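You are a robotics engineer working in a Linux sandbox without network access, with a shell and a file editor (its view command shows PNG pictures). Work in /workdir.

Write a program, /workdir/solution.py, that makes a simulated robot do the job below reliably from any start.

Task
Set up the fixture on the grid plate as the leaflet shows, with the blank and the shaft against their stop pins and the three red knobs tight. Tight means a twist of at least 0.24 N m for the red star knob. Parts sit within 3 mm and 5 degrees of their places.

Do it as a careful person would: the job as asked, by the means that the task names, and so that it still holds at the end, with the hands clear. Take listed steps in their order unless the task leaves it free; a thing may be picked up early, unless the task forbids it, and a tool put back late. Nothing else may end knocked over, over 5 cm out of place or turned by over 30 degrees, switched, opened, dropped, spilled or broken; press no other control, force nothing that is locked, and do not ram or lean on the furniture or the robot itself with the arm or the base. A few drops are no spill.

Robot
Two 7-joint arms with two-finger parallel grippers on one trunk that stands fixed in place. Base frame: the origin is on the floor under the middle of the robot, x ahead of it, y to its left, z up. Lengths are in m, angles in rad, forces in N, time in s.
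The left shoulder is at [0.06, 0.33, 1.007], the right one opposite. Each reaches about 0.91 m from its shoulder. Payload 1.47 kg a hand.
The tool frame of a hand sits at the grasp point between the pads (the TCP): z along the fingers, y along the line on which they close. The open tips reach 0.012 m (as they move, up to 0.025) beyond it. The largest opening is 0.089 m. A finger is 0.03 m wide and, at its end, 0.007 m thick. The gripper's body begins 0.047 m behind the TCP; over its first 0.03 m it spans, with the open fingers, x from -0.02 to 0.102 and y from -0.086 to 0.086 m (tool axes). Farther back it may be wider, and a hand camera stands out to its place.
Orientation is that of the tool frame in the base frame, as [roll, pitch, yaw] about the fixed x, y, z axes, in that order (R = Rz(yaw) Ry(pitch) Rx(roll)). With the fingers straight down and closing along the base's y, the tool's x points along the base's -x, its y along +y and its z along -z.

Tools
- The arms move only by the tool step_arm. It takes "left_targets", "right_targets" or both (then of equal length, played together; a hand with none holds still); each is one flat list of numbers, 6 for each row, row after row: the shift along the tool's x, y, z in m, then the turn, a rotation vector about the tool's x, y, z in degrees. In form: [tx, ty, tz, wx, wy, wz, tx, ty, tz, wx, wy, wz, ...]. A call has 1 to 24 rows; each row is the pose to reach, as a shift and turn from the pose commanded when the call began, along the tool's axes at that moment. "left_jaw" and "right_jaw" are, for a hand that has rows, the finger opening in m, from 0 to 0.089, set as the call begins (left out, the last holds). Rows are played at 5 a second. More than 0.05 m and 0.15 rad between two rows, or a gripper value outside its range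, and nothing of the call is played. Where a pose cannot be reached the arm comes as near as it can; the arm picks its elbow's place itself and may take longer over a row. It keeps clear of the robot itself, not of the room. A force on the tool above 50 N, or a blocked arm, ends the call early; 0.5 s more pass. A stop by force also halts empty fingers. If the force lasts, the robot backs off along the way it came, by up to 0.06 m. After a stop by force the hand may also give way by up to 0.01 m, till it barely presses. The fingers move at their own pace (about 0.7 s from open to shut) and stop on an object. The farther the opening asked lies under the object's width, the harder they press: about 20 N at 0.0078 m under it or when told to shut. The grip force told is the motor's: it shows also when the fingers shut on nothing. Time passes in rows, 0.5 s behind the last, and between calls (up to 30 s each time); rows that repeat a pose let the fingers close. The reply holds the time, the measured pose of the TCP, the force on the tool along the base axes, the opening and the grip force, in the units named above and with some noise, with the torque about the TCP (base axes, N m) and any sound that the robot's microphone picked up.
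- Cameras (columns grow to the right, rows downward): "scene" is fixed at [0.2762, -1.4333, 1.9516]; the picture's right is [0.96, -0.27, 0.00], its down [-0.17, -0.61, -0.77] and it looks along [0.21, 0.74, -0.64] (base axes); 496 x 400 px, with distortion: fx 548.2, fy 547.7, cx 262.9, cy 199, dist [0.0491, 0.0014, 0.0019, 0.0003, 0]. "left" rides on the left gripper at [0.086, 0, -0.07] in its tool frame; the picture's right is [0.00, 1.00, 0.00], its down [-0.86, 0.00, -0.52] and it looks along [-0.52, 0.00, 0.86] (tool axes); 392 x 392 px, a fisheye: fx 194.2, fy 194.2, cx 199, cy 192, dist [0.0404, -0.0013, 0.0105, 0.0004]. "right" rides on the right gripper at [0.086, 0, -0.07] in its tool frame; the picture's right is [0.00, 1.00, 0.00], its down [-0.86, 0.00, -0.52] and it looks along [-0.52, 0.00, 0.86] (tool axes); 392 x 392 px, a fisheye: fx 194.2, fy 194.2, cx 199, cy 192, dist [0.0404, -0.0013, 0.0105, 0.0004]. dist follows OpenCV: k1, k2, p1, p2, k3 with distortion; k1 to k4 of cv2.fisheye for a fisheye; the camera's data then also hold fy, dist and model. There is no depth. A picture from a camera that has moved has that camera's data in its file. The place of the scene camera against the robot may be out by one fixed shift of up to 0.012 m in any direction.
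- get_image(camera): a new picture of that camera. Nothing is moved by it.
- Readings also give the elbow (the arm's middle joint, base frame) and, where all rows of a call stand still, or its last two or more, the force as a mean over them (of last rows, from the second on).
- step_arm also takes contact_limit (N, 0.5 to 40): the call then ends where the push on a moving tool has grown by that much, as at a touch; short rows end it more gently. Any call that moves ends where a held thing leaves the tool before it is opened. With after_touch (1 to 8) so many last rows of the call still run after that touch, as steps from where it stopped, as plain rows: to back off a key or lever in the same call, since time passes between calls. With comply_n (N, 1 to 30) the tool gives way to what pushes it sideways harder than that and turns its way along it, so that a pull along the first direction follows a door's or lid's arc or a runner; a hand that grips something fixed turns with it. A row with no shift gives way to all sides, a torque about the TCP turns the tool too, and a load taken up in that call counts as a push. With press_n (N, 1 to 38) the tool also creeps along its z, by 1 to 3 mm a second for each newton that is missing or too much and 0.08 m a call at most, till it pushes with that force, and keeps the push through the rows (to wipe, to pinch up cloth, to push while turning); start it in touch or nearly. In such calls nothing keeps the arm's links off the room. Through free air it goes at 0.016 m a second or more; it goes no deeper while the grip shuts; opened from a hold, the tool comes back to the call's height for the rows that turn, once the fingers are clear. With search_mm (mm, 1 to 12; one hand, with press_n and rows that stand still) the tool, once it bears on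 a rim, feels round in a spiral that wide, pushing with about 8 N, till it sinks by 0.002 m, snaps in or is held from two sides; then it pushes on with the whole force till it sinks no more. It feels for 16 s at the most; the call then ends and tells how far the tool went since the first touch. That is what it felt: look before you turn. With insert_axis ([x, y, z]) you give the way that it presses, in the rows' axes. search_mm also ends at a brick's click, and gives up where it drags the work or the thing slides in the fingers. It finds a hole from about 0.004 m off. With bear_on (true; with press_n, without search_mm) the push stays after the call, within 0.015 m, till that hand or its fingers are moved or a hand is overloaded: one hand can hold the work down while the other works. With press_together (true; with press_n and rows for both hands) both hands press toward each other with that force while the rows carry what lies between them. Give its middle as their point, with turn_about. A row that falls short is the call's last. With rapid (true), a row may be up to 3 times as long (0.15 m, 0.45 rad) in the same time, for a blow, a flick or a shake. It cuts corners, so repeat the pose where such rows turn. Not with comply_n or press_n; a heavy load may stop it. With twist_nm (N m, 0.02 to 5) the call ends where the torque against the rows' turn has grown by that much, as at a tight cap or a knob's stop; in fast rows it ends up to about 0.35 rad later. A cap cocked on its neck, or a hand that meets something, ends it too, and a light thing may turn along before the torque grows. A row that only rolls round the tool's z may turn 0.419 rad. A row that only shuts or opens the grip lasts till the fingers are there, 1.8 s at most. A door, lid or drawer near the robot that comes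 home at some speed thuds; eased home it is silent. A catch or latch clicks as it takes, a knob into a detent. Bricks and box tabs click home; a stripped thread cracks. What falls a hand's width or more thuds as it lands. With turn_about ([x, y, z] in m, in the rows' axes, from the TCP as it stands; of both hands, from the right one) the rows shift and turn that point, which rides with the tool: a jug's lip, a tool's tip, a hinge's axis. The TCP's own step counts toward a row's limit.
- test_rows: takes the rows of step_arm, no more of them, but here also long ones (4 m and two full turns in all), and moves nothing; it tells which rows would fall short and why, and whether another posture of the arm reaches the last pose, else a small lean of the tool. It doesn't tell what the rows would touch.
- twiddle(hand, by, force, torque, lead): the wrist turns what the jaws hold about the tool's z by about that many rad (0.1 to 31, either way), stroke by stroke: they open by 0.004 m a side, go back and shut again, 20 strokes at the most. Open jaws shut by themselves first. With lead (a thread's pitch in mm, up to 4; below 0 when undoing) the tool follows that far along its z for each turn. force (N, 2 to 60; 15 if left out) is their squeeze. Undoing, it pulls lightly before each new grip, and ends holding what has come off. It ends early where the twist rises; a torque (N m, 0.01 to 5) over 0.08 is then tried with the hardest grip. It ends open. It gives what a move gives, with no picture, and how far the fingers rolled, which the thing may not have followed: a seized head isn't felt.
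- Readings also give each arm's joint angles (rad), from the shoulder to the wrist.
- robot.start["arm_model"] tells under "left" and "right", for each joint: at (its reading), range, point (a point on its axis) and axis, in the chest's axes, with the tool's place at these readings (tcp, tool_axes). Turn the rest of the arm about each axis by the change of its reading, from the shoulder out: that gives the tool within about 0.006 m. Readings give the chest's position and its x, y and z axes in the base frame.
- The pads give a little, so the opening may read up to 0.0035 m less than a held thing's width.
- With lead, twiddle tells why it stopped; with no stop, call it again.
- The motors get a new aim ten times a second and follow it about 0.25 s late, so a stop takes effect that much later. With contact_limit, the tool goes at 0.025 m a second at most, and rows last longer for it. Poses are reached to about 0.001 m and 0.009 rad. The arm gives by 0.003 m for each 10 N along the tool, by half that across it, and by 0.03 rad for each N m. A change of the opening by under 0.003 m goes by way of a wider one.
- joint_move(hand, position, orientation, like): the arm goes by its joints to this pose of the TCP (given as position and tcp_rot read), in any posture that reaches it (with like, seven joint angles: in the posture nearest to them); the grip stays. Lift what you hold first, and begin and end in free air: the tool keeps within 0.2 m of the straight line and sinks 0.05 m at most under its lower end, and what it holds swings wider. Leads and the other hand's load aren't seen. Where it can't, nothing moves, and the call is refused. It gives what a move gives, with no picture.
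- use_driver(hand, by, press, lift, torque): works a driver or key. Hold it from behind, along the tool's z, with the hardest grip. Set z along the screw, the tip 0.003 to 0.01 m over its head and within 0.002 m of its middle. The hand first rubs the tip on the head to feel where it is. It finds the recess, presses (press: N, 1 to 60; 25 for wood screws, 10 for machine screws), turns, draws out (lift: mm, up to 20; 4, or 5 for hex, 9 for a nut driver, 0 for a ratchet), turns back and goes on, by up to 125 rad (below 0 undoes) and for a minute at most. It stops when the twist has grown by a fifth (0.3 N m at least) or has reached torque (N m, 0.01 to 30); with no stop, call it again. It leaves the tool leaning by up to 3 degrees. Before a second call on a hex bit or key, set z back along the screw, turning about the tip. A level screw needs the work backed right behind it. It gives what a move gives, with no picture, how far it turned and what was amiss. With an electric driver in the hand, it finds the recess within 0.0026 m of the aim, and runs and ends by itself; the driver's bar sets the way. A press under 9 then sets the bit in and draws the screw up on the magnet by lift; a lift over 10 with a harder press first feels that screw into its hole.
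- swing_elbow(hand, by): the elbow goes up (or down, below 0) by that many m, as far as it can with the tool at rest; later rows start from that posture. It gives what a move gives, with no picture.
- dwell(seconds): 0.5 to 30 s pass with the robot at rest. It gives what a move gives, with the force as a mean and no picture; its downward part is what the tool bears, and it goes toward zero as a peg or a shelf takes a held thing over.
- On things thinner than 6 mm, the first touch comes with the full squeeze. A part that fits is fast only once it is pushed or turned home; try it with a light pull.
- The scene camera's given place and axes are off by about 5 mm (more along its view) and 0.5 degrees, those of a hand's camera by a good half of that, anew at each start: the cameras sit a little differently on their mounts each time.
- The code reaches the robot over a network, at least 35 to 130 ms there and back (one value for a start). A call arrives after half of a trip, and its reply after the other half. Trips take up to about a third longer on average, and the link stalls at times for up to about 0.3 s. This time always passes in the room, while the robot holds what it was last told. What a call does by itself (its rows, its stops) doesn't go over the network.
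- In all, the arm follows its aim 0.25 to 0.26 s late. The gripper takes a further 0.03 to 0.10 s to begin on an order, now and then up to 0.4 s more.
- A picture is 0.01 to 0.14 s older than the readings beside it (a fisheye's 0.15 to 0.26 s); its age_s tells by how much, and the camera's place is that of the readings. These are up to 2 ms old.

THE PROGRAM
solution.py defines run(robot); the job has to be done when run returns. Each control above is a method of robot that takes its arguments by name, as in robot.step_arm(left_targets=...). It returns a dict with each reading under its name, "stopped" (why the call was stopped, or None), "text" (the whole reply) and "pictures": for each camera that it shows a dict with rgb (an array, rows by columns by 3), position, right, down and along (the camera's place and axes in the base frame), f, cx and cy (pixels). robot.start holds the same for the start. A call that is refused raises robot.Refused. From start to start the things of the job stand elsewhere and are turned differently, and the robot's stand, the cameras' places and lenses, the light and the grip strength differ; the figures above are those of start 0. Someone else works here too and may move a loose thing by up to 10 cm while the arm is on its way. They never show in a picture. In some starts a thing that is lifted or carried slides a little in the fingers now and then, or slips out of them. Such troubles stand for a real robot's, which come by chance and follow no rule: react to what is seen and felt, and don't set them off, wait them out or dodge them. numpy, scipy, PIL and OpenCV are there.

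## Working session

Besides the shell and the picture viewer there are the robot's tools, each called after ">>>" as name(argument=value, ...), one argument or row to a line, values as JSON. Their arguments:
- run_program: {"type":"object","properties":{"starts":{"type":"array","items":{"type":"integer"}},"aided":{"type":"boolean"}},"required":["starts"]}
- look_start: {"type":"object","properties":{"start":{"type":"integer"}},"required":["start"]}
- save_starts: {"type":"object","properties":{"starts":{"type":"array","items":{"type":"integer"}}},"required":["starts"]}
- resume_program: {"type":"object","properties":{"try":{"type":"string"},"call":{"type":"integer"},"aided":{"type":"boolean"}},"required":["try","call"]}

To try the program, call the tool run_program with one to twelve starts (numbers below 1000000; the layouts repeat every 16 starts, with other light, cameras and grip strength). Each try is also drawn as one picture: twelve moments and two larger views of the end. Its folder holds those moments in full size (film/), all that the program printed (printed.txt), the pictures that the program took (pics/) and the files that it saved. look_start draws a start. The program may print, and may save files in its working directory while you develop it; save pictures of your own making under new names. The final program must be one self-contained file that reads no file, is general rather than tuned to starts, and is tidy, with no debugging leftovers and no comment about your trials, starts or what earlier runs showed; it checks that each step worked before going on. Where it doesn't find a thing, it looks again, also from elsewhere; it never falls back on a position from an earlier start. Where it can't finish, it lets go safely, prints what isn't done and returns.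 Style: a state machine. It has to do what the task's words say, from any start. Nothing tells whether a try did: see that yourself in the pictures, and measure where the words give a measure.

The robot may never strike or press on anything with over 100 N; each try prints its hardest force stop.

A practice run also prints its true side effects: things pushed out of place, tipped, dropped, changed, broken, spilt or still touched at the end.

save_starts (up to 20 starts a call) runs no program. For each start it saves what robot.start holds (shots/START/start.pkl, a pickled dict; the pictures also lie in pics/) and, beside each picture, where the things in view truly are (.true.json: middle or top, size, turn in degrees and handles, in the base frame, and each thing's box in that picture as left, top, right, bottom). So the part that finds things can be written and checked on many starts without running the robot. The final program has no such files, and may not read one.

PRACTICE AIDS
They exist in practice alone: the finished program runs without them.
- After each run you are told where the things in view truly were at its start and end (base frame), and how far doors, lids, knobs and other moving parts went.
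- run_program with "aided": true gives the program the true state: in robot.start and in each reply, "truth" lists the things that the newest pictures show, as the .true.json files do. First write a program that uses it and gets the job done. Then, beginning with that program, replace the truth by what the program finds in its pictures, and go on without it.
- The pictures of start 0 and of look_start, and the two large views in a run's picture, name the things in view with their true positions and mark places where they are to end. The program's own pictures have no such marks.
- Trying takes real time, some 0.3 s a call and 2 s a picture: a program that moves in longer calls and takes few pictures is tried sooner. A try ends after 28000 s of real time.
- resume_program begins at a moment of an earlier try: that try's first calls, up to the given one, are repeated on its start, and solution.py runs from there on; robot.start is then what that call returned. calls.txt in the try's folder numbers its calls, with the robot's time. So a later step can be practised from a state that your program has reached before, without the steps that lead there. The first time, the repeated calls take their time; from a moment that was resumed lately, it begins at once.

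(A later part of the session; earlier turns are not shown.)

```bash
cd /workdir && cmp solution.py sol_029.py && echo same && wc -l solution.py && ls
```

```text
same
2013 solution.py
base.py
build.py
cal005.pkl
dev.py
e0.py
e1.py
e10.py
e11.py
e2.py
e3.py
e5.py
e6.py
e7.py
e8.py
e9.py
ed.py
endsheet.py
endsheet2.py
fin.py
kin.py
lg
lg2
lint.py
pics
q.py
r0.py
r1.py
runs
sheet.py
shots
sol_027.py
sol_029.py
solution.py
src
src_022
src_023
src_025
src_026
src_027
src_029
src_old19
start0
t1.py
t10.py
t11.py
t12.py
t13.py
t14.py
t15.py
t16.py
t17.py
t18.py
t19.py
t2.py
t20.py
t21.py
t22.py
t23.py
t24.py
t25.py
t26.py
t27.py
t28.py
t29.py
t3.py
t30.py
t31.py
t32.py
t33.py
t34.py
t35.py
t36.py
t37.py
t38.py
t39.py
t4.py
t40.py
t41.py
t42.py
t5.py
t6.py
t7.py
t8.py
t9.py
tools.py
v
```

```bash
cd /workdir && timeout 300 python3 endsheet2.py 029; cat endsheet2.py; ls tries 2>/dev/null | tail -20
```

```text
# end pictures of final-build runs: python3 endsheet2.py 027
import sys,glob,os,numpy as np,cv2
from PIL import Image
rows=[]
for d in sorted(glob.glob(f'/workdir/runs/{sys.argv[1]}_start*')):
    if 'Not done' in open(d+'/printed.txt').read(): continue
    F=sorted(glob.glob(d+'/pics/*_right.png')+glob.glob(d+'/pics/*_left.png'),key=lambda f:int(os.path.basename(f).split('_')[0]))
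    ims=[np.array(Image.open(F[k]).convert('RGB'))[10:290,40:350] for k in (-7,-3)]
    im=(255*(np.hstack(ims)/255.)**0.75).astype(np.uint8).copy(); cv2.putText(im,d.split('start')[1],(5,20),0,0.7,(255,255,0),2); rows.append(im)
while len(rows)%3: rows.append(0*rows[0])
Image.fromarray(np.vstack([np.hstack(rows[i:i+3]) for i in range(0,len(rows),3)])).save('/workdir/v/a.png')
```

View /workdir/v/a.png

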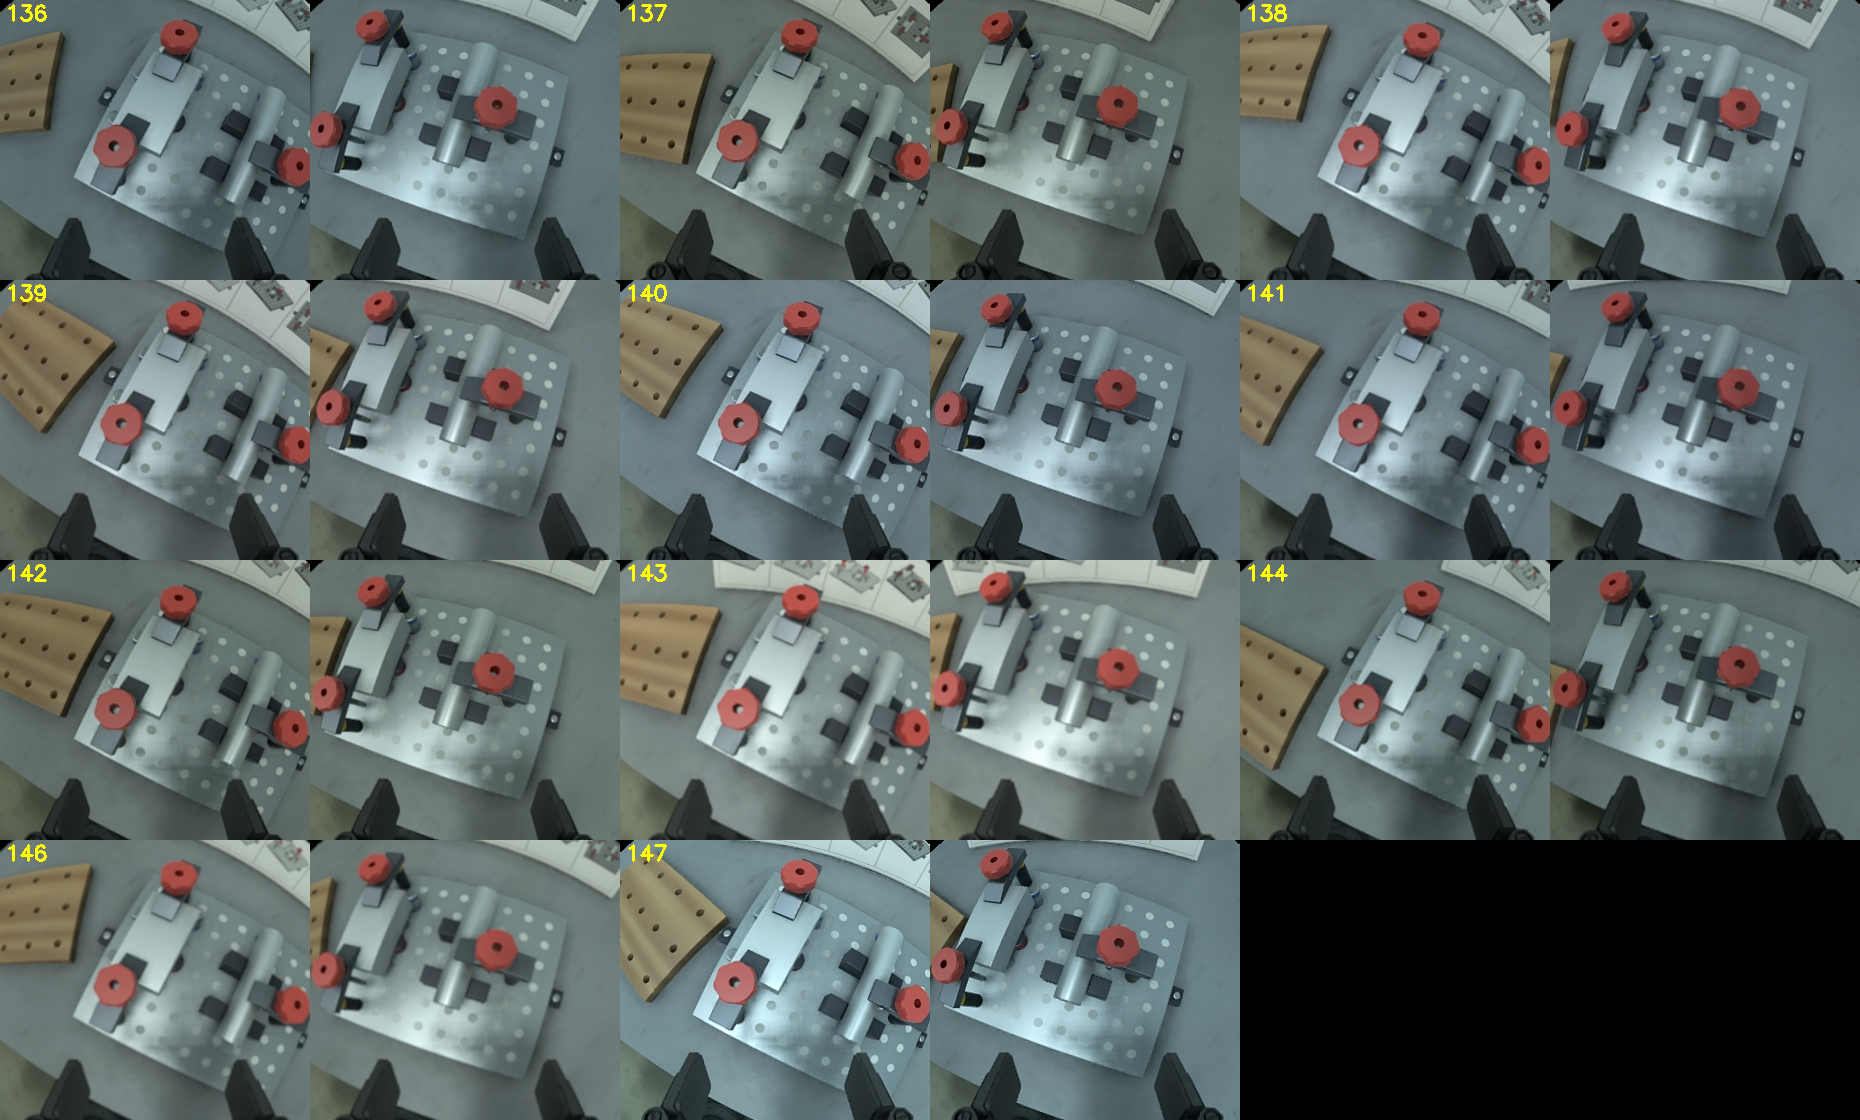

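```bash
cd /workdir && cat src/g_job.py
```

```text
# ---------------------------------------------------------------- the job

class Step:
    """One line of the leaflet: a kind of part and its place in the plate's frame."""

    def __init__(self, kind, place):
        self.kind, self.place = kind, place
        self.thing, self.tries, self.tight_rounds, self.twist = None, 0, 0, 0.0
        self.overtravel = SNUG * (2 if kind is SHAFT else 1)

    def is_done(self):
        return self.thing is not None and (self.kind is not KNOB or self.tight_rounds > 0)

    def __str__(self):
        row, column = np.round(self.place.p[:2] / PITCH).astype(int)
        return f'the {self.kind.name} at row {row}, column {column}'


SHAFT_LEVEL = 0.0182
STEPS = ([(PAD, Pose(hole(ij))) for ij in PAD_HOLES] + [(PIN, Pose(hole(ij))) for ij in PIN_HOLES]
         + [(POST, Pose(hole(ij))) for ij in POST_HOLES] + [(VEE, Pose(hole((i, -1)))) for i in (1, -1)]
         + [(SHAFT, flat(0.012, -PITCH, SHAFT_LEVEL)), (BLANK, flat(0.002, 0.084, PAD.high[2]))]
         + [(STRAP, flat(*hole(ij, CLAMP_LEVEL), yaw)) for ij, yaw in zip(STUDS, (180, 90, 0))]
         + [(KNOB, Pose(hole(ij, CLAMP_LEVEL + STRAP.high[2]))) for ij in STUDS])
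# No finger fits between the seated shaft and its stud, so the shaft is let go on the vees' far flank.
SHAFT_RELEASE = np.array([-0.005, 0.0055, 0.0055])
HEADROOM, BERTH, LOWEST_CARRY = 0.016, 0.014, 0.045
FREE_STEP, LADEN_STEP = 0.04, 0.016
# The work is pushed this far past the place where it would just touch its pins, which have some play.
SNUG = np.array([0.00055, 0.00055, 0.0])
THREAD, LEAD = 0.009, 0.00125
TIGHT, FIRM = 0.26, 0.31
SURE, LIKELY = 0.78, 0.62
TRIES_PER_STEP = 30

# How far a part may be off its place in the plate's frame, from and to, and turned by how many degrees.
TOLERANCES = {BLANK: ((-0.0003, -0.0004, -0.003), (0.0022, 0.0022, 0.002), 2.0),
              SHAFT: ((-0.0005, -0.002, -0.002), (0.0020, 0.002, 0.002), 2.0),
              STRAP: ((-0.0024, -0.0024, -0.004), (0.0024, 0.0024, 0.003), 3.0),
              KNOB: ((-0.003, -0.003, -0.003), (0.003, 0.003, THREAD + 0.003), 8.0)}
PEG_TOLERANCE = ((-0.003, -0.003, -0.004), (0.003, 0.003, 0.004), 8.0)

# Where the hands look from: offset from the plate's middle, heading and tilt.
PLATE_LOOKS = {'right': [((-0.04, -0.02, 0.16), 20, 30), ((-0.06, 0.0, 0.14), -40, 10),
                         ((-0.06, -0.02, 0.14), 80, 10), ((-0.02, -0.02, 0.14), 20, 45)],
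               'left': [((-0.04, 0.05, 0.16), -25, 30), ((-0.07, 0.07, 0.14), 30, 15),
                        ((-0.07, 0.07, 0.14), -85, 15), ((-0.02, 0.05, 0.14), -25, 45)]}
RACK_LOOKS = [((-0.08, 0.34, 0.16), 0, 28), ((-0.16, 0.30, 0.13), 0, 30),
              ((-0.12, 0.44, 0.16), 10, 25), ((-0.10, 0.22, 0.16), -10, 25)]
BENCH_LOOKS = [((-0.20, -0.26, 0.15), 0, 28), ((-0.18, -0.40, 0.15), 0, 28),
               ((0.02, -0.36, 0.15), -10, 30), ((0.0, -0.24, 0.15), 10, 30)]
# From the plate's middle: where the bench is searched, and where a part may be set down for a new grip.
SEARCH_AREAS = [(x, y, 0.0) for x in (-0.10, 0.10) for y in np.arange(-0.5, 0.55, 0.2)]
SPOTS = [(-0.160, y, -PLATE_THICKNESS) for y in (0.0, 0.06, -0.06, 0.12)] + [
    (x, y, -PLATE_THICKNESS) for x in (-0.11, -0.02) for y in (-0.26, -0.36)]


class Job:
    """The state machine. Each state is a method that returns the next one; any Trouble leads to `recover`."""

    def __init__(self, robot):
        self.robot = robot
        self.arms = {name: Arm(robot, name) for name in ('right', 'left')}
        self.steps = [Step(*step) for step in STEPS]
        self.step = self.steps[0]
        self.furniture, self.stock, self.trail, self.phantoms, self.doubts = [], [], [], [], []
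        self.plate = self.cradle = self.busy = self.move = self.held = self.stray = self.arrival = None
        self.calibrated = self.unsettled = False

    def run(self):
        state = self.unfold
        while state:
            print('==', state.__name__, self.step)  #D
            self.robot.tag = f'{state.__name__} {self.step.kind.name}'  #D
            try:
                state = state()
            except (Trouble, self.robot.Refused) as trouble:
                print(f'Trouble with {self.step}: {trouble}.')
                str(trouble) == 'drop' or builtins.print(int(self.robot.last['t']), state.__name__, self.step.kind.name[-5:], str(trouble)[:40])  #D
                self.step.tries += 1
                state = self.recover if self.step.tries <= TRIES_PER_STEP else self.give_up

    # ---- what is where

    def things(self):
        return self.furniture + self.stock + [step.thing for step in self.steps if step.thing]

    def place(self, step):
        return self.plate * step.place

    def spots(self):
        return self.plate(SPOTS)

    def free_places(self, kind, things):
        """Where a part may be set down as it lies, with a cost for each."""
        if kind is SHAFT and self.cradle:
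            return [(0.0, self.cradle * flat(0, 0, CRADLE_LEVEL, yaw)) for yaw in (0, 180)]
        return resting_places(kind, np.eye(3), self.spots(), things)

    def offset(self, step, thing):
        """How far a thing is from the step's place, along the plate's axes."""
        return (thing.pose.p - self.place(step).p) @ self.plate.R

    def is_near(self, thing):
        return any(np.linalg.norm((thing.centre - arm.shoulder)[:2]) < 0.90 for arm in self.arms.values())

    def is_in_place(self, step, thing):
        """A part that has been found in place before gets a little more leeway, for the pictures' scatter."""
        low, high, degrees = TOLERANCES.get(step.kind, PEG_TOLERANCE)
        low, high = np.array([low, high]) + [[-0.0004], [0.0004]] * np.array(step.thing is not None)
        offset, kind = self.offset(step, thing), thing.kind
        turned = wrap(thing.pose.yaw - self.place(step).yaw, kind.period) if kind.period else 0.0
        tilt = abs(np.degrees(thing.pose.R[2, 0])) if kind is SHAFT else thing.pose.tilt
        print('offset', kind.name, offset * 1000, round(turned, 1), round(tilt, 1))  #D
        return (kind is step.kind and np.all((low <= offset) & (offset <= high))
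                and abs(turned) <= degrees and tilt <= degrees + 2)

    def is_only_turned(self, step, thing):
        return self.is_in_place(step, Thing(step.kind, Pose(thing.pose.p, self.place(step).R)))

    def mate(self, step, kind):
        """The step that puts a kind of part on the same stud."""
        return next(other for other in self.steps
                    if other.kind is kind and np.allclose(other.place.p[:2], step.place.p[:2]))

    def holds(self):
        return self.held is not None and abs(self.move.arm.opening - self.move.grasp.width) < 0.004

    def expect_hold(self):
        if not self.holds():
            raise Trouble('the fingers do not hold it')

    # ---- getting about

    def bulk(self, opening):
        """Points on the hand and on what it holds, in the tool frame."""
        points = hand_points(round(opening, 3))
        return np.vstack([points, self.held(self.move.grasp.kind.points)]) if self.held else points

    def clear_level(self, *poses):
        """The height of the tool at which hand and load, turned as in any of the poses, pass over everything."""
        tallest = max([self.plate.p[2] + STUD_HEIGHT] + [thing.top for thing in self.things()])
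        return tallest + HEADROOM + max(-(self.bulk(0.03) @ pose.R.T)[:, 2].min() for pose in poses)

    def carrying_level(self, pose):
        """The height of the tool at which hand and load pass over what stands near a pose."""
        points = pose(self.bulk(self.move.grasp.width))
        tops = np.full(len(points), self.furniture[0].top + LOWEST_CARRY)
        for thing in self.things():
            near = thing.gap(points + np.outer(thing.centre[2] - points[:, 2], UP)) < BERTH
            tops[near] = np.maximum(tops[near], thing.top + HEADROOM)
        return pose.p[2] + (tops - points[:, 2]).max()

    def route(self, arm, goal):
        """The way to over the goal. A steep hand rights itself before it turns, and a load is kept low."""
        level = self.clear_level(arm.pose, goal)
        ends = []
        for pose in (arm.pose, goal):
            pose = within_reach(arm, pose.shifted(max(level - pose.p[2], 0) * UP))
            heading, tilt, _ = lean_of(pose.R)
            ends.append([pose, within_reach(arm, Pose(pose.p, lean(heading, 25)))] if tilt > STEEP else [pose])
        if not self.held:
            return ends[0][int(arm.pose.p[2] > level - 0.003):] + ends[1][::-1]
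        poses = [arm.pose] + arm.path(ends[0][1:] + ends[1][::-1], 0.012)
        rows = np.arange(len(poses))
        ramps = 0.010 * np.maximum(np.abs(rows[:, None] - rows) - 1, 0)
        levels = np.max([self.carrying_level(pose) for pose in poses] - ramps, axis=1)
        levels[0] = max(levels[0], arm.pose.p[2])
        return [within_reach(arm, Pose((*pose.p[:2], z), pose.R)) for pose, z in zip(poses, levels)]

    def park(self, arm):
        arm.go(*self.route(arm, arm.home), arm.home, rest=0, tolerance=0.05)
        with contextlib.suppress(self.robot.Refused):
            arm.unfold()

    def travel(self, arm, goal, jaw=None):
        """Takes a hand to the goal, with the other hand parked."""
        if self.busy not in (None, arm):
            self.park(self.busy)
        self.busy = arm
        route, step = self.route(arm, goal), LADEN_STEP if self.held else FREE_STEP
        stopped = arm.follow(route, step, jaw, rest=3)
        if arm.is_wound():
            print('WOUND', arm.read('joint angles'))  #D
            self.park(arm)
        if stopped or not arm.is_at(route[-1], 0.004):
            arm.go(*self.route(arm, goal), step=step, jaw=jaw, rest=3)
        if not arm.is_at(goal, 0.004):
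            arm.go(goal, step=0.02, rest=3)

    def look_from(self, arm, offset, heading, tilt):
        self.travel(arm, Pose(self.plate.p + offset, lean(heading, tilt)), jaw=0.089)
        return arm.look()

    def look_round(self, point):
        """Pictures of a spot from four sides."""
        arm = min(self.arms.values(), key=lambda a: np.linalg.norm(point - a.shoulder) - 0.06 * (a is self.busy))
        heading = bearing(arm, point)
        R = lean(heading, 12 if np.linalg.norm((point - arm.shoulder)[:2]) < 0.70 else 30)
        views = []
        for ahead, aside in ((-0.05, -0.08), (-0.12, 0), (-0.05, 0.08), (0, 0)):
            x, y, _ = point + yawed(heading) @ [ahead, aside, 0]
            tool = Pose((min(x, self.plate.p[0] + PLATE_HALF[0]), y, self.clear_level(Pose(R=R))), R)
            self.travel(arm, within_reach(arm, tool, EASY_REACH), jaw=0.089)
            views.append(arm.look())
        return views

    def glimpse_plate(self):
        """The plate's rough pose: from the scene camera, or else from a hand passing high over the bench."""
        plate = None if self.step.tries else spot_plate(View(self.robot.start['pictures']['scene']))
        arm = self.busy = self.arms['right']
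        for y in (-0.30, -0.10, 0.10):
            if plate is None:
                arm.go(Pose((0.60, y, arm.home.p[2]), lean(0, 25)), rest=3)
                plate = spot_plate(arm.look())
        if plate is None:
            raise Trouble('the grid plate is not to be seen')
        return plate

    def observe(self, step):
        """The step's part as pictures from all round show it at its place, or None."""
        place = self.place(step)
        pose, support = fit(step.kind, place, self.look_round(place.p), ALL_BUT_ROLL, (5, 4, 2.5, 1.5, 1.5))
        print('sits', round(support, 2))  #D
        self.robot.compare(Thing(step.kind, pose))  #D
        return Thing(step.kind, pose) if support > 0.35 else None

    def descend(self, arm, tool):
        """Lowers the open fingers round a part and shuts them."""
        if arm.follow([tool], step=0.01, contact_limit=5):
            arm.snags.append(tool)
            raise Trouble('the fingers met something on the way down')
        arm.trim(tool)
        arm.grip(0)

    def rise(self, arm):
        arm.go(arm.pose.shifted(HOVER * UP), step=0.02, rest=3)

    # ---- states: getting to know the bench

    def unfold(self):
        for arm in self.arms.values():
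            arm.unfold()
        return self.find_plate

    def find_plate(self):
        """Finds the plate, and with its pattern of holes the true places of the hand cameras."""
        self.plate = self.glimpse_plate()
        views = {name: [self.look_from(arm, *look) for look in PLATE_LOOKS[name]] for name, arm in self.arms.items()}
        guesses = list(filter(None, map(spot_plate, itertools.chain(*views.values())))) or [self.plate]
        guesses.append(flat(*np.median([[*guess.p, guess.yaw] for guess in guesses], 0)))
        mounts = {name: arm.mount for name, arm in self.arms.items()}
        self.plate, mounts, match = max((calibrate(views, guess, mounts) for guess in guesses), key=lambda c: c[2])
        print('plate', self.plate.p, self.plate.yaw, match)  #D
        if match < 0.8:
            raise Trouble('the grid plate does not match its pictures')
        for name, mount in mounts.items():
            self.arms[name].mount = mount
        foot = self.plate.shifted(-PLATE_THICKNESS * UP)
        self.furniture = [Thing(BENCH, foot), Thing(PLATE, foot)]
        self.furniture += [Thing(PLATE_CLAMP, foot * flat(0, side * 0.1555, 0)) for side in (-1, 1)]
        self.furniture += [Thing(STUD, self.plate * Pose(hole(ij))) for ij in STUDS]
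        self.calibrated = True
        return self.survey_bench

    def survey_bench(self):
        """Finds the loose parts beside the plate."""
        views = [self.look_from(self.arms['right'], *look) for look in BENCH_LOOKS]
        low, high = self.plate([(-0.24, -0.62, 0), (0.28, -0.07, 0)])
        self.stock = [thing for thing in self.stock if thing.kind.upright.pegs or thing is self.stray]
        for kind in (BLANK, SHAFT, KNOB, STRAP):
            wanted = (sum(step.kind is kind and not step.thing for step in self.steps)
                      - sum(thing.kind.upright is kind for thing in self.stock))
            for merit, thing in seek(kind, views, low, high, self.things(), fallen=False)[:wanted] if wanted else []:
                print('found', kind.name, thing.pose.p, thing.pose.yaw, merit)  #D
                if merit > LIKELY:
                    self.stock.append(thing)
                    if kind is SHAFT and self.cradle is None:
                        self.cradle = flat(*thing.pose.p[:2], self.furniture[0].top, thing.pose.yaw)
                        self.furniture.append(Thing(CRADLE, self.cradle))
        return self.choose

    def survey_rack(self):
        """Finds the rack, and with it the parts in its slots. Each new try adds a picture from elsewhere."""
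        views = [self.look_from(self.arms['left'], *look) for look in RACK_LOOKS[:2 + self.step.tries]]
        low, high = self.plate([(-0.27, 0.13, 0), (0.18, 0.63, 0)])
< truncated lines 289-469 >
...     arm.search(10, 4)
            print('searched', (arm.pose.p - tool.p) * 1000)  #D
        self.expect_hold()
        if arm.pose.p[2] - tool.p[2] > 0.006:
            raise Trouble('it does not go home')

    def insert(self):
        self.sink(PEG_LENGTH)
        return self.release

    def slip_on(self):
        self.sink(STUD_HEIGHT - CLAMP_LEVEL)
        return self.release

    def lay_blank(self):
        """Lowers the blank to just over its pads, slides it up to the pins and sets it down."""
        arm, tool = self.move.arm, self.move.end * self.held.inv()
        x, y, _ = self.plate.R.T
        clear = tool.shifted(-0.002 * x - 0.003 * y)
        arm.go(Pose((*clear.p[:2], arm.pose.p[2]), clear.R))
        if arm.pose.p[2] - tool.p[2] > 0.006 and not self.lower(clear, 0.030):
            arm.feel((tool.p[2] + 0.002 - arm.pose.p[2]) * UP, 4)
        if arm.pose.p[2] - tool.p[2] > 0.010:
            raise Trouble('it met something on the way down')
        for way in (y, x):
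            arm.creep(tool.p + self.plate.R @ self.step.overtravel, way)
        print('blank', (arm.pose.p - tool.p) * 1000)  #D
        arm.feel(-0.006 * UP, 4, 0.001)
        print('blank', (arm.pose.p - tool.p) * 1000)  #D
        self.expect_hold()
        return self.release

    def lay_shaft(self):
        arm, tool = self.move.arm, self.move.end * self.held.inv()
        self.lower(tool, 0.045)
        arm.feel((tool.p[2] - 0.003 - arm.pose.p[2]) * UP, 4)
        print('down', (arm.pose.p - tool.p) * 1000)  #D
        self.expect_hold()
        if arm.pose.p[2] - tool.p[2] > 0.005:
            raise Trouble('it met something on the way down')
        self.held = None
        arm.grip(self.move.grasp.width + 0.004)
        arm.go(arm.pose.shifted(0.06 * UP), step=0.005)
        return self.push_shaft

    def push_shaft(self):
        """Pushes the shaft along its vees up to the stop pin, with the shut fingers."""
        arm, ahead = self.arms['right'], self.plate.R[:, 0]
        R = lean(self.plate.yaw, 25)
        end = self.place(self.step)([SHAFT.low[0] + self.step.overtravel[0], 0, SHAFT.middle])
        touch = Pose(end - R @ [FINGER_HALF_WIDTH, 0, tip_depth(0)], R)
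        start = touch.shifted(-0.016 * ahead)
        self.travel(arm, start.shifted(0.06 * UP), jaw=0)
        if arm.feel(-0.06 * UP, 4, 0.01):
            raise Trouble('there is no room behind it')
        arm.creep(touch.p, ahead)
        print('push', (arm.pose.p - touch.p) * 1000)  #D
        arm.go(start, start.shifted(0.06 * UP), rest=3)
        return self.check

    def set_down(self):
        """Sets the held part down on the bench, to take it anew."""
        arm, tool = self.move.arm, self.move.end * self.held.inv()
        if not self.lower(tool, 0.004):
            arm.feel(-0.007 * UP, 2.5, 0.001)
        print('down', (arm.pose.p - tool.p) * 1000)  #D
        self.held = None
        arm.grip(self.move.grasp.loose)
        self.rise(arm)
        self.move = None
        return self.search

    def release(self):
        self.held = None
        self.move.arm.grip(self.move.grasp.loose)
        self.rise(self.move.arm)
        return self.check_peg if self.step.kind.pegs else self.check

    def check_peg(self):
        """Looks whether the pegged part stands where it was put, which may be a halfway place."""
        kind, move, self.move = self.step.kind, self.move, None
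        pose, support = fit(kind, move.end, [move.arm.look()], floor=self.plate.p[2])
        print('placed', (pose.p - move.end.p) * 1000, round(support, 2))  #D
        if support < 0.4 or np.linalg.norm(pose.p - move.end.p) > 0.003:
            raise Trouble('it does not stand where it was put')
        if np.linalg.norm(move.end.p - self.place(self.step).p) < 0.001:
            return self.accept
        self.stock.append(Thing(kind, move.end))
        return self.choose

    def check(self):
        """Looks whether the work or a strap sits in its place, and goes on to right a small miss."""
        step, place, self.move = self.step, self.place(self.step), None
        thing = self.observe(step)
        if thing and self.is_in_place(step, thing):
            return self.accept
        step.tries += 1
        if thing and step.tries < TRIES_PER_STEP:
            miss = SNUG - self.offset(step, thing)
            if np.abs(miss).max() < 0.004:
                step.overtravel = np.clip(step.overtravel + np.minimum(0.6 * miss, SNUG), 0, 4 * SNUG)
            pushed = Thing(step.kind, thing.pose.shifted(miss[0] * self.plate.R[:, 0]))
            if step.kind is SHAFT and miss[0] > 0 and self.is_in_place(step, pushed):
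                return self.push_shaft
            if step.kind is STRAP and self.is_only_turned(step, thing):
                return self.square
        raise Trouble('it does not sit in its place')

    def accept(self):
        self.step.thing = Thing(self.step.kind, self.place(self.step))
        self.trail, self.phantoms = [], []
        self.unsettled |= all(bool(step.thing) == (step.kind is not KNOB) for step in self.steps)
        for arm in self.arms.values():
            arm.snags = []
        return self.choose

    def check_loose_parts(self):
        """The work or a strap that no knob holds yet may have been nudged since it was put in place."""
        clamped = [self.mate(step, STRAP) for step in self.steps if step.kind is KNOB and step.thing]
        for step in self.steps:
            loose = step not in clamped if step.kind is STRAP else step.kind in (SHAFT, BLANK) and not clamped
            if step.thing and loose:
                thing = self.observe(step)
                if not (thing and self.is_in_place(step, thing)):
                    self.step, step.thing, self.trail = step, None, [self.place(step).p]
                    return self.check
        self.unsettled = False
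        return self.choose

    def square(self):
        """Turns a strap that sits askew on its stud back into line, by closing the fingers on one of its ends."""
        step, place, knob = self.step, self.place(self.step), self.mate(self.step, KNOB)
        self.move = plan_squaring(self.arms.values(), place, [t for t in self.things() if t is not step.thing])
        if self.move.grasp is None:
            raise Trouble('there is no room to set it straight')
        arm, tool = self.move.arm, place * self.move.grasp.tool
        print('square', arm.name, lean_of(tool.R), self.move.grasp.tool.p, self.move.cost)  #D
        self.travel(arm, tool.shifted(HOVER * UP), jaw=self.move.grasp.open)
        self.descend(arm, tool)
        arm.grip(self.move.grasp.open)
        self.rise(arm)
        if knob.thing:
            self.step = knob
            return self.run_down
        return self.check

    # ---- states: the knobs

    def stroke(self, arm, tool, sweep, height):
        """Turns the gripped knob through the sweep, down along its thread. True once it has seated."""
        rows = [(stance * tool).shifted((height - LEAD * SWEEP_STEP * k / 360) * UP) for k, stance in enumerate(sweep)]
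        stopped = arm.play(rows[1:] + rows[-1:], origin=rows[0], twist_nm=0.15)
        print('stroke', stopped)  #D
        return bool(stopped)

    def knob_grasp(self):
        """The arm, grasp and sweep for turning the step's knob on its stud."""
        arm, things = self.arms['right'], [thing for thing in self.things() if thing is not self.step.thing]
        options = [(cost, grasp, grasp.sweep(arm, self.place(self.step), things)) for cost, grasp in grasps(KNOB)]
        _, grasp, sweep = min(options, key=lambda option: option[0] + 20 / (len(option[2]) + 0.1))
        if len(sweep) < 6:
            raise Trouble('there is no room to turn it')
        return arm, grasp, sweep

    def screw_on(self):
        """Sets the knob on its stud, starts it on the thread, and tries with a light pull that it has caught."""
        arm, tool = self.move.arm, self.held.inv()
        sweep = self.move.grasp.sweep(arm, self.place(self.step), self.things())
        for _ in range(2):
            if not self.lower(sweep[0] * tool, THREAD + 0.003) and not arm.feel(-0.008 * UP, 4, 0.001):
                raise Trouble('it did not meet its stud')
            height = (arm.pose * self.held).p[2] - sweep[0].p[2]
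            print('down', height, len(sweep))  #D
            self.stroke(arm, tool, sweep, height)
            self.expect_hold()
            before = arm.pose
            arm.feel(0.003 * UP, 5, 0.001)
            caught = arm.pose.p[2] - before.p[2] < 0.0015
            print('pull', caught, (arm.pose.p - before.p) * 1000, arm.force)  #D
            if caught:
                self.held = None
                arm.grip(self.move.grasp.open + 0.002)
                self.rise(arm)
                return self.run_down
            arm.go(arm.pose.shifted(0.010 * UP))
        raise Trouble('it does not catch the thread')

    def run_down(self):
        """Turns the knob, stroke by stroke, till it seats on the strap."""
        arm, grasp, sweep = self.knob_grasp()
        self.move = Move(0.0, arm, grasp)
        drop = LEAD * SWEEP_STEP * (len(sweep) - 1) / 360
        back = [(stance * grasp.tool).shifted(drop * UP) for stance in sweep[::-1]]
        self.travel(arm, back[-1].shifted(HOVER * UP), jaw=grasp.open + 0.002)
        self.descend(arm, back[-1])
        for count in range(int(1.5 * THREAD / drop)):
            if abs(arm.opening - grasp.width) > 0.004:
                raise Trouble('the fingers did not close on it')
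            seated = self.stroke(arm, grasp.tool, sweep, drop)
            arm.grip(grasp.open + 0.002)
            if seated:
                print('turns', (count + 1) * drop / LEAD)  #D
                self.rise(arm)
                return self.accept
            arm.play(back[1:] + back[-1:], origin=back[0].shifted(-drop * UP))
            if not arm.is_at(back[-1], 0.002):
                arm.trim(back[-1])
            arm.grip(0)
        raise Trouble('it does not seat')

    def loosen(self):
        """Eases the knob over the step's strap by one stroke."""
        strap, self.step = self.step, self.mate(self.step, KNOB)
        self.step.tight_rounds = 0
        arm, grasp, sweep = self.knob_grasp()
        self.move = Move(0.0, arm, grasp)
        rows = [stance * grasp.tool for stance in sweep[::-1]]
        self.travel(arm, rows[0].shifted(HOVER * UP), jaw=grasp.open + 0.002)
        self.descend(arm, rows[0])
        arm.play(rows[1:] + rows[-1:], origin=rows[0])
        arm.grip(grasp.open + 0.002)
        self.rise(arm)
        self.step = strap
        return self.square

    def choose_knob(self):
        """Goes round the knobs twice, since tightening one clamp can ease another."""
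        self.step = min((step for step in self.steps if step.kind is KNOB), key=lambda step: step.tight_rounds)
        return self.tighten if self.step.tight_rounds < 2 else self.inspect

    def tighten(self):
        """Turns the seated knob on degree by degree, till the wrist feels a firm twist."""
        step, (arm, grasp, sweep) = self.step, self.knob_grasp()
        self.move = Move(0.0, arm, grasp)
        tool = sweep[max(len(sweep) // 2 - 5, 0)] * grasp.tool
        self.travel(arm, tool.shifted(HOVER * UP), jaw=grasp.open + 0.002)
        self.descend(arm, tool)
        twists, step.twist = [0.0], 0.0
        while len(twists) < min(80, SWEEP_STEP * (len(sweep) - 1)) and step.twist < FIRM:
            twists.append(arm.nudge(-1.0, self.place(step).p))
            step.twist = max(step.twist, min(twists[-2:]))
        print('twists', np.round(twists, 2).tolist(), arm.read('grasp_force'))  #D
        arm.grip(grasp.open + 0.002)
        self.rise(arm)
        if step.twist < TIGHT:
            step.thing, step.tight_rounds, self.trail = None, 0, [self.place(step).p]
            raise Trouble('it is not tight')
        step.tight_rounds += 1
        return self.choose

    # ---- states: when something has gone wrong, and the end

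    def recover(self):
        """Gets the hand clear. A part still in it is set down for a new grip; any other is looked for."""
        if not self.calibrated:
            return self.unfold
        arm, move = self.busy, self.move
        self.unsettled = True
        if self.holds() and not arm.feel(0.025 * UP, 12, 0.005):
            things = self.things()
            R = np.eye(3) if move.end.tilt < 45 else turn(np.pi / 2 * Y)
            places = self.free_places(move.grasp.kind, things) if move.end.tilt < 45 else resting_places(
                move.grasp.kind, R, self.spots(), things)
            _, end = best_place(arm, move.grasp, places, things)
            if end:
                move.end, self.arrival = end, self.set_down
                return self.carry
        if self.held:
            self.trail.append((arm.pose * self.held).p)
        self.held = self.move = None
        if move and move.arm is arm:
            arm.grip(max(arm.opening, move.grasp.loose))
        arm.feel(max(self.clear_level(arm.pose) - arm.pose.p[2], 0) * UP, 15, 0.01)
        if arm.is_wound():
            self.park(arm)
        return self.search if self.trail and not self.stray and not self.step.thing else self.choose

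    def inspect(self):
        """A last look at the straps and the work. A strap that has turned under its knob is set straight."""
        self.doubts = []
        for step in self.steps[::-1]:
            if step.kind in (SHAFT, BLANK, STRAP):
                thing = self.observe(step)
                if thing and self.is_in_place(step, thing):
                    continue
                step.tries += 4
                if thing and step.kind is STRAP and self.is_only_turned(step, thing) and step.tries < TRIES_PER_STEP:
                    self.step = step
                    return self.loosen
                self.doubts.append(step)
        return self.finish

    def give_up(self):
        """Lowers a part that is still held till it rests on something, and lets go."""
        arm = self.busy
        with contextlib.suppress(Trouble, self.robot.Refused):
            if self.holds():
                arm.feel((self.furniture[0].top - arm.pose.p[2]) * UP, 4, 0.005)
            if self.move:
                self.held = None
                arm.grip(max(arm.opening, self.move.grasp.loose))
                self.rise(arm)
        return self.finish

    def finish(self):
        with contextlib.suppress(Trouble, self.robot.Refused):
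            if self.busy and self.plate:
                self.park(self.busy)
        left = [str(step) for step in self.steps if not step.is_done() or step in self.doubts]
        twists = ', '.join(f'{step.twist:.2f}' for step in self.steps if step.kind is KNOB)
        print(f'Not done: {"; ".join(left)}.' if left else f'The fixture is set up; the knobs hold {twists} N m.')
        builtins.print('left', len(left), left[:2], 'twists', twists)  #D


def run(robot):
    Job(robot).run()
```

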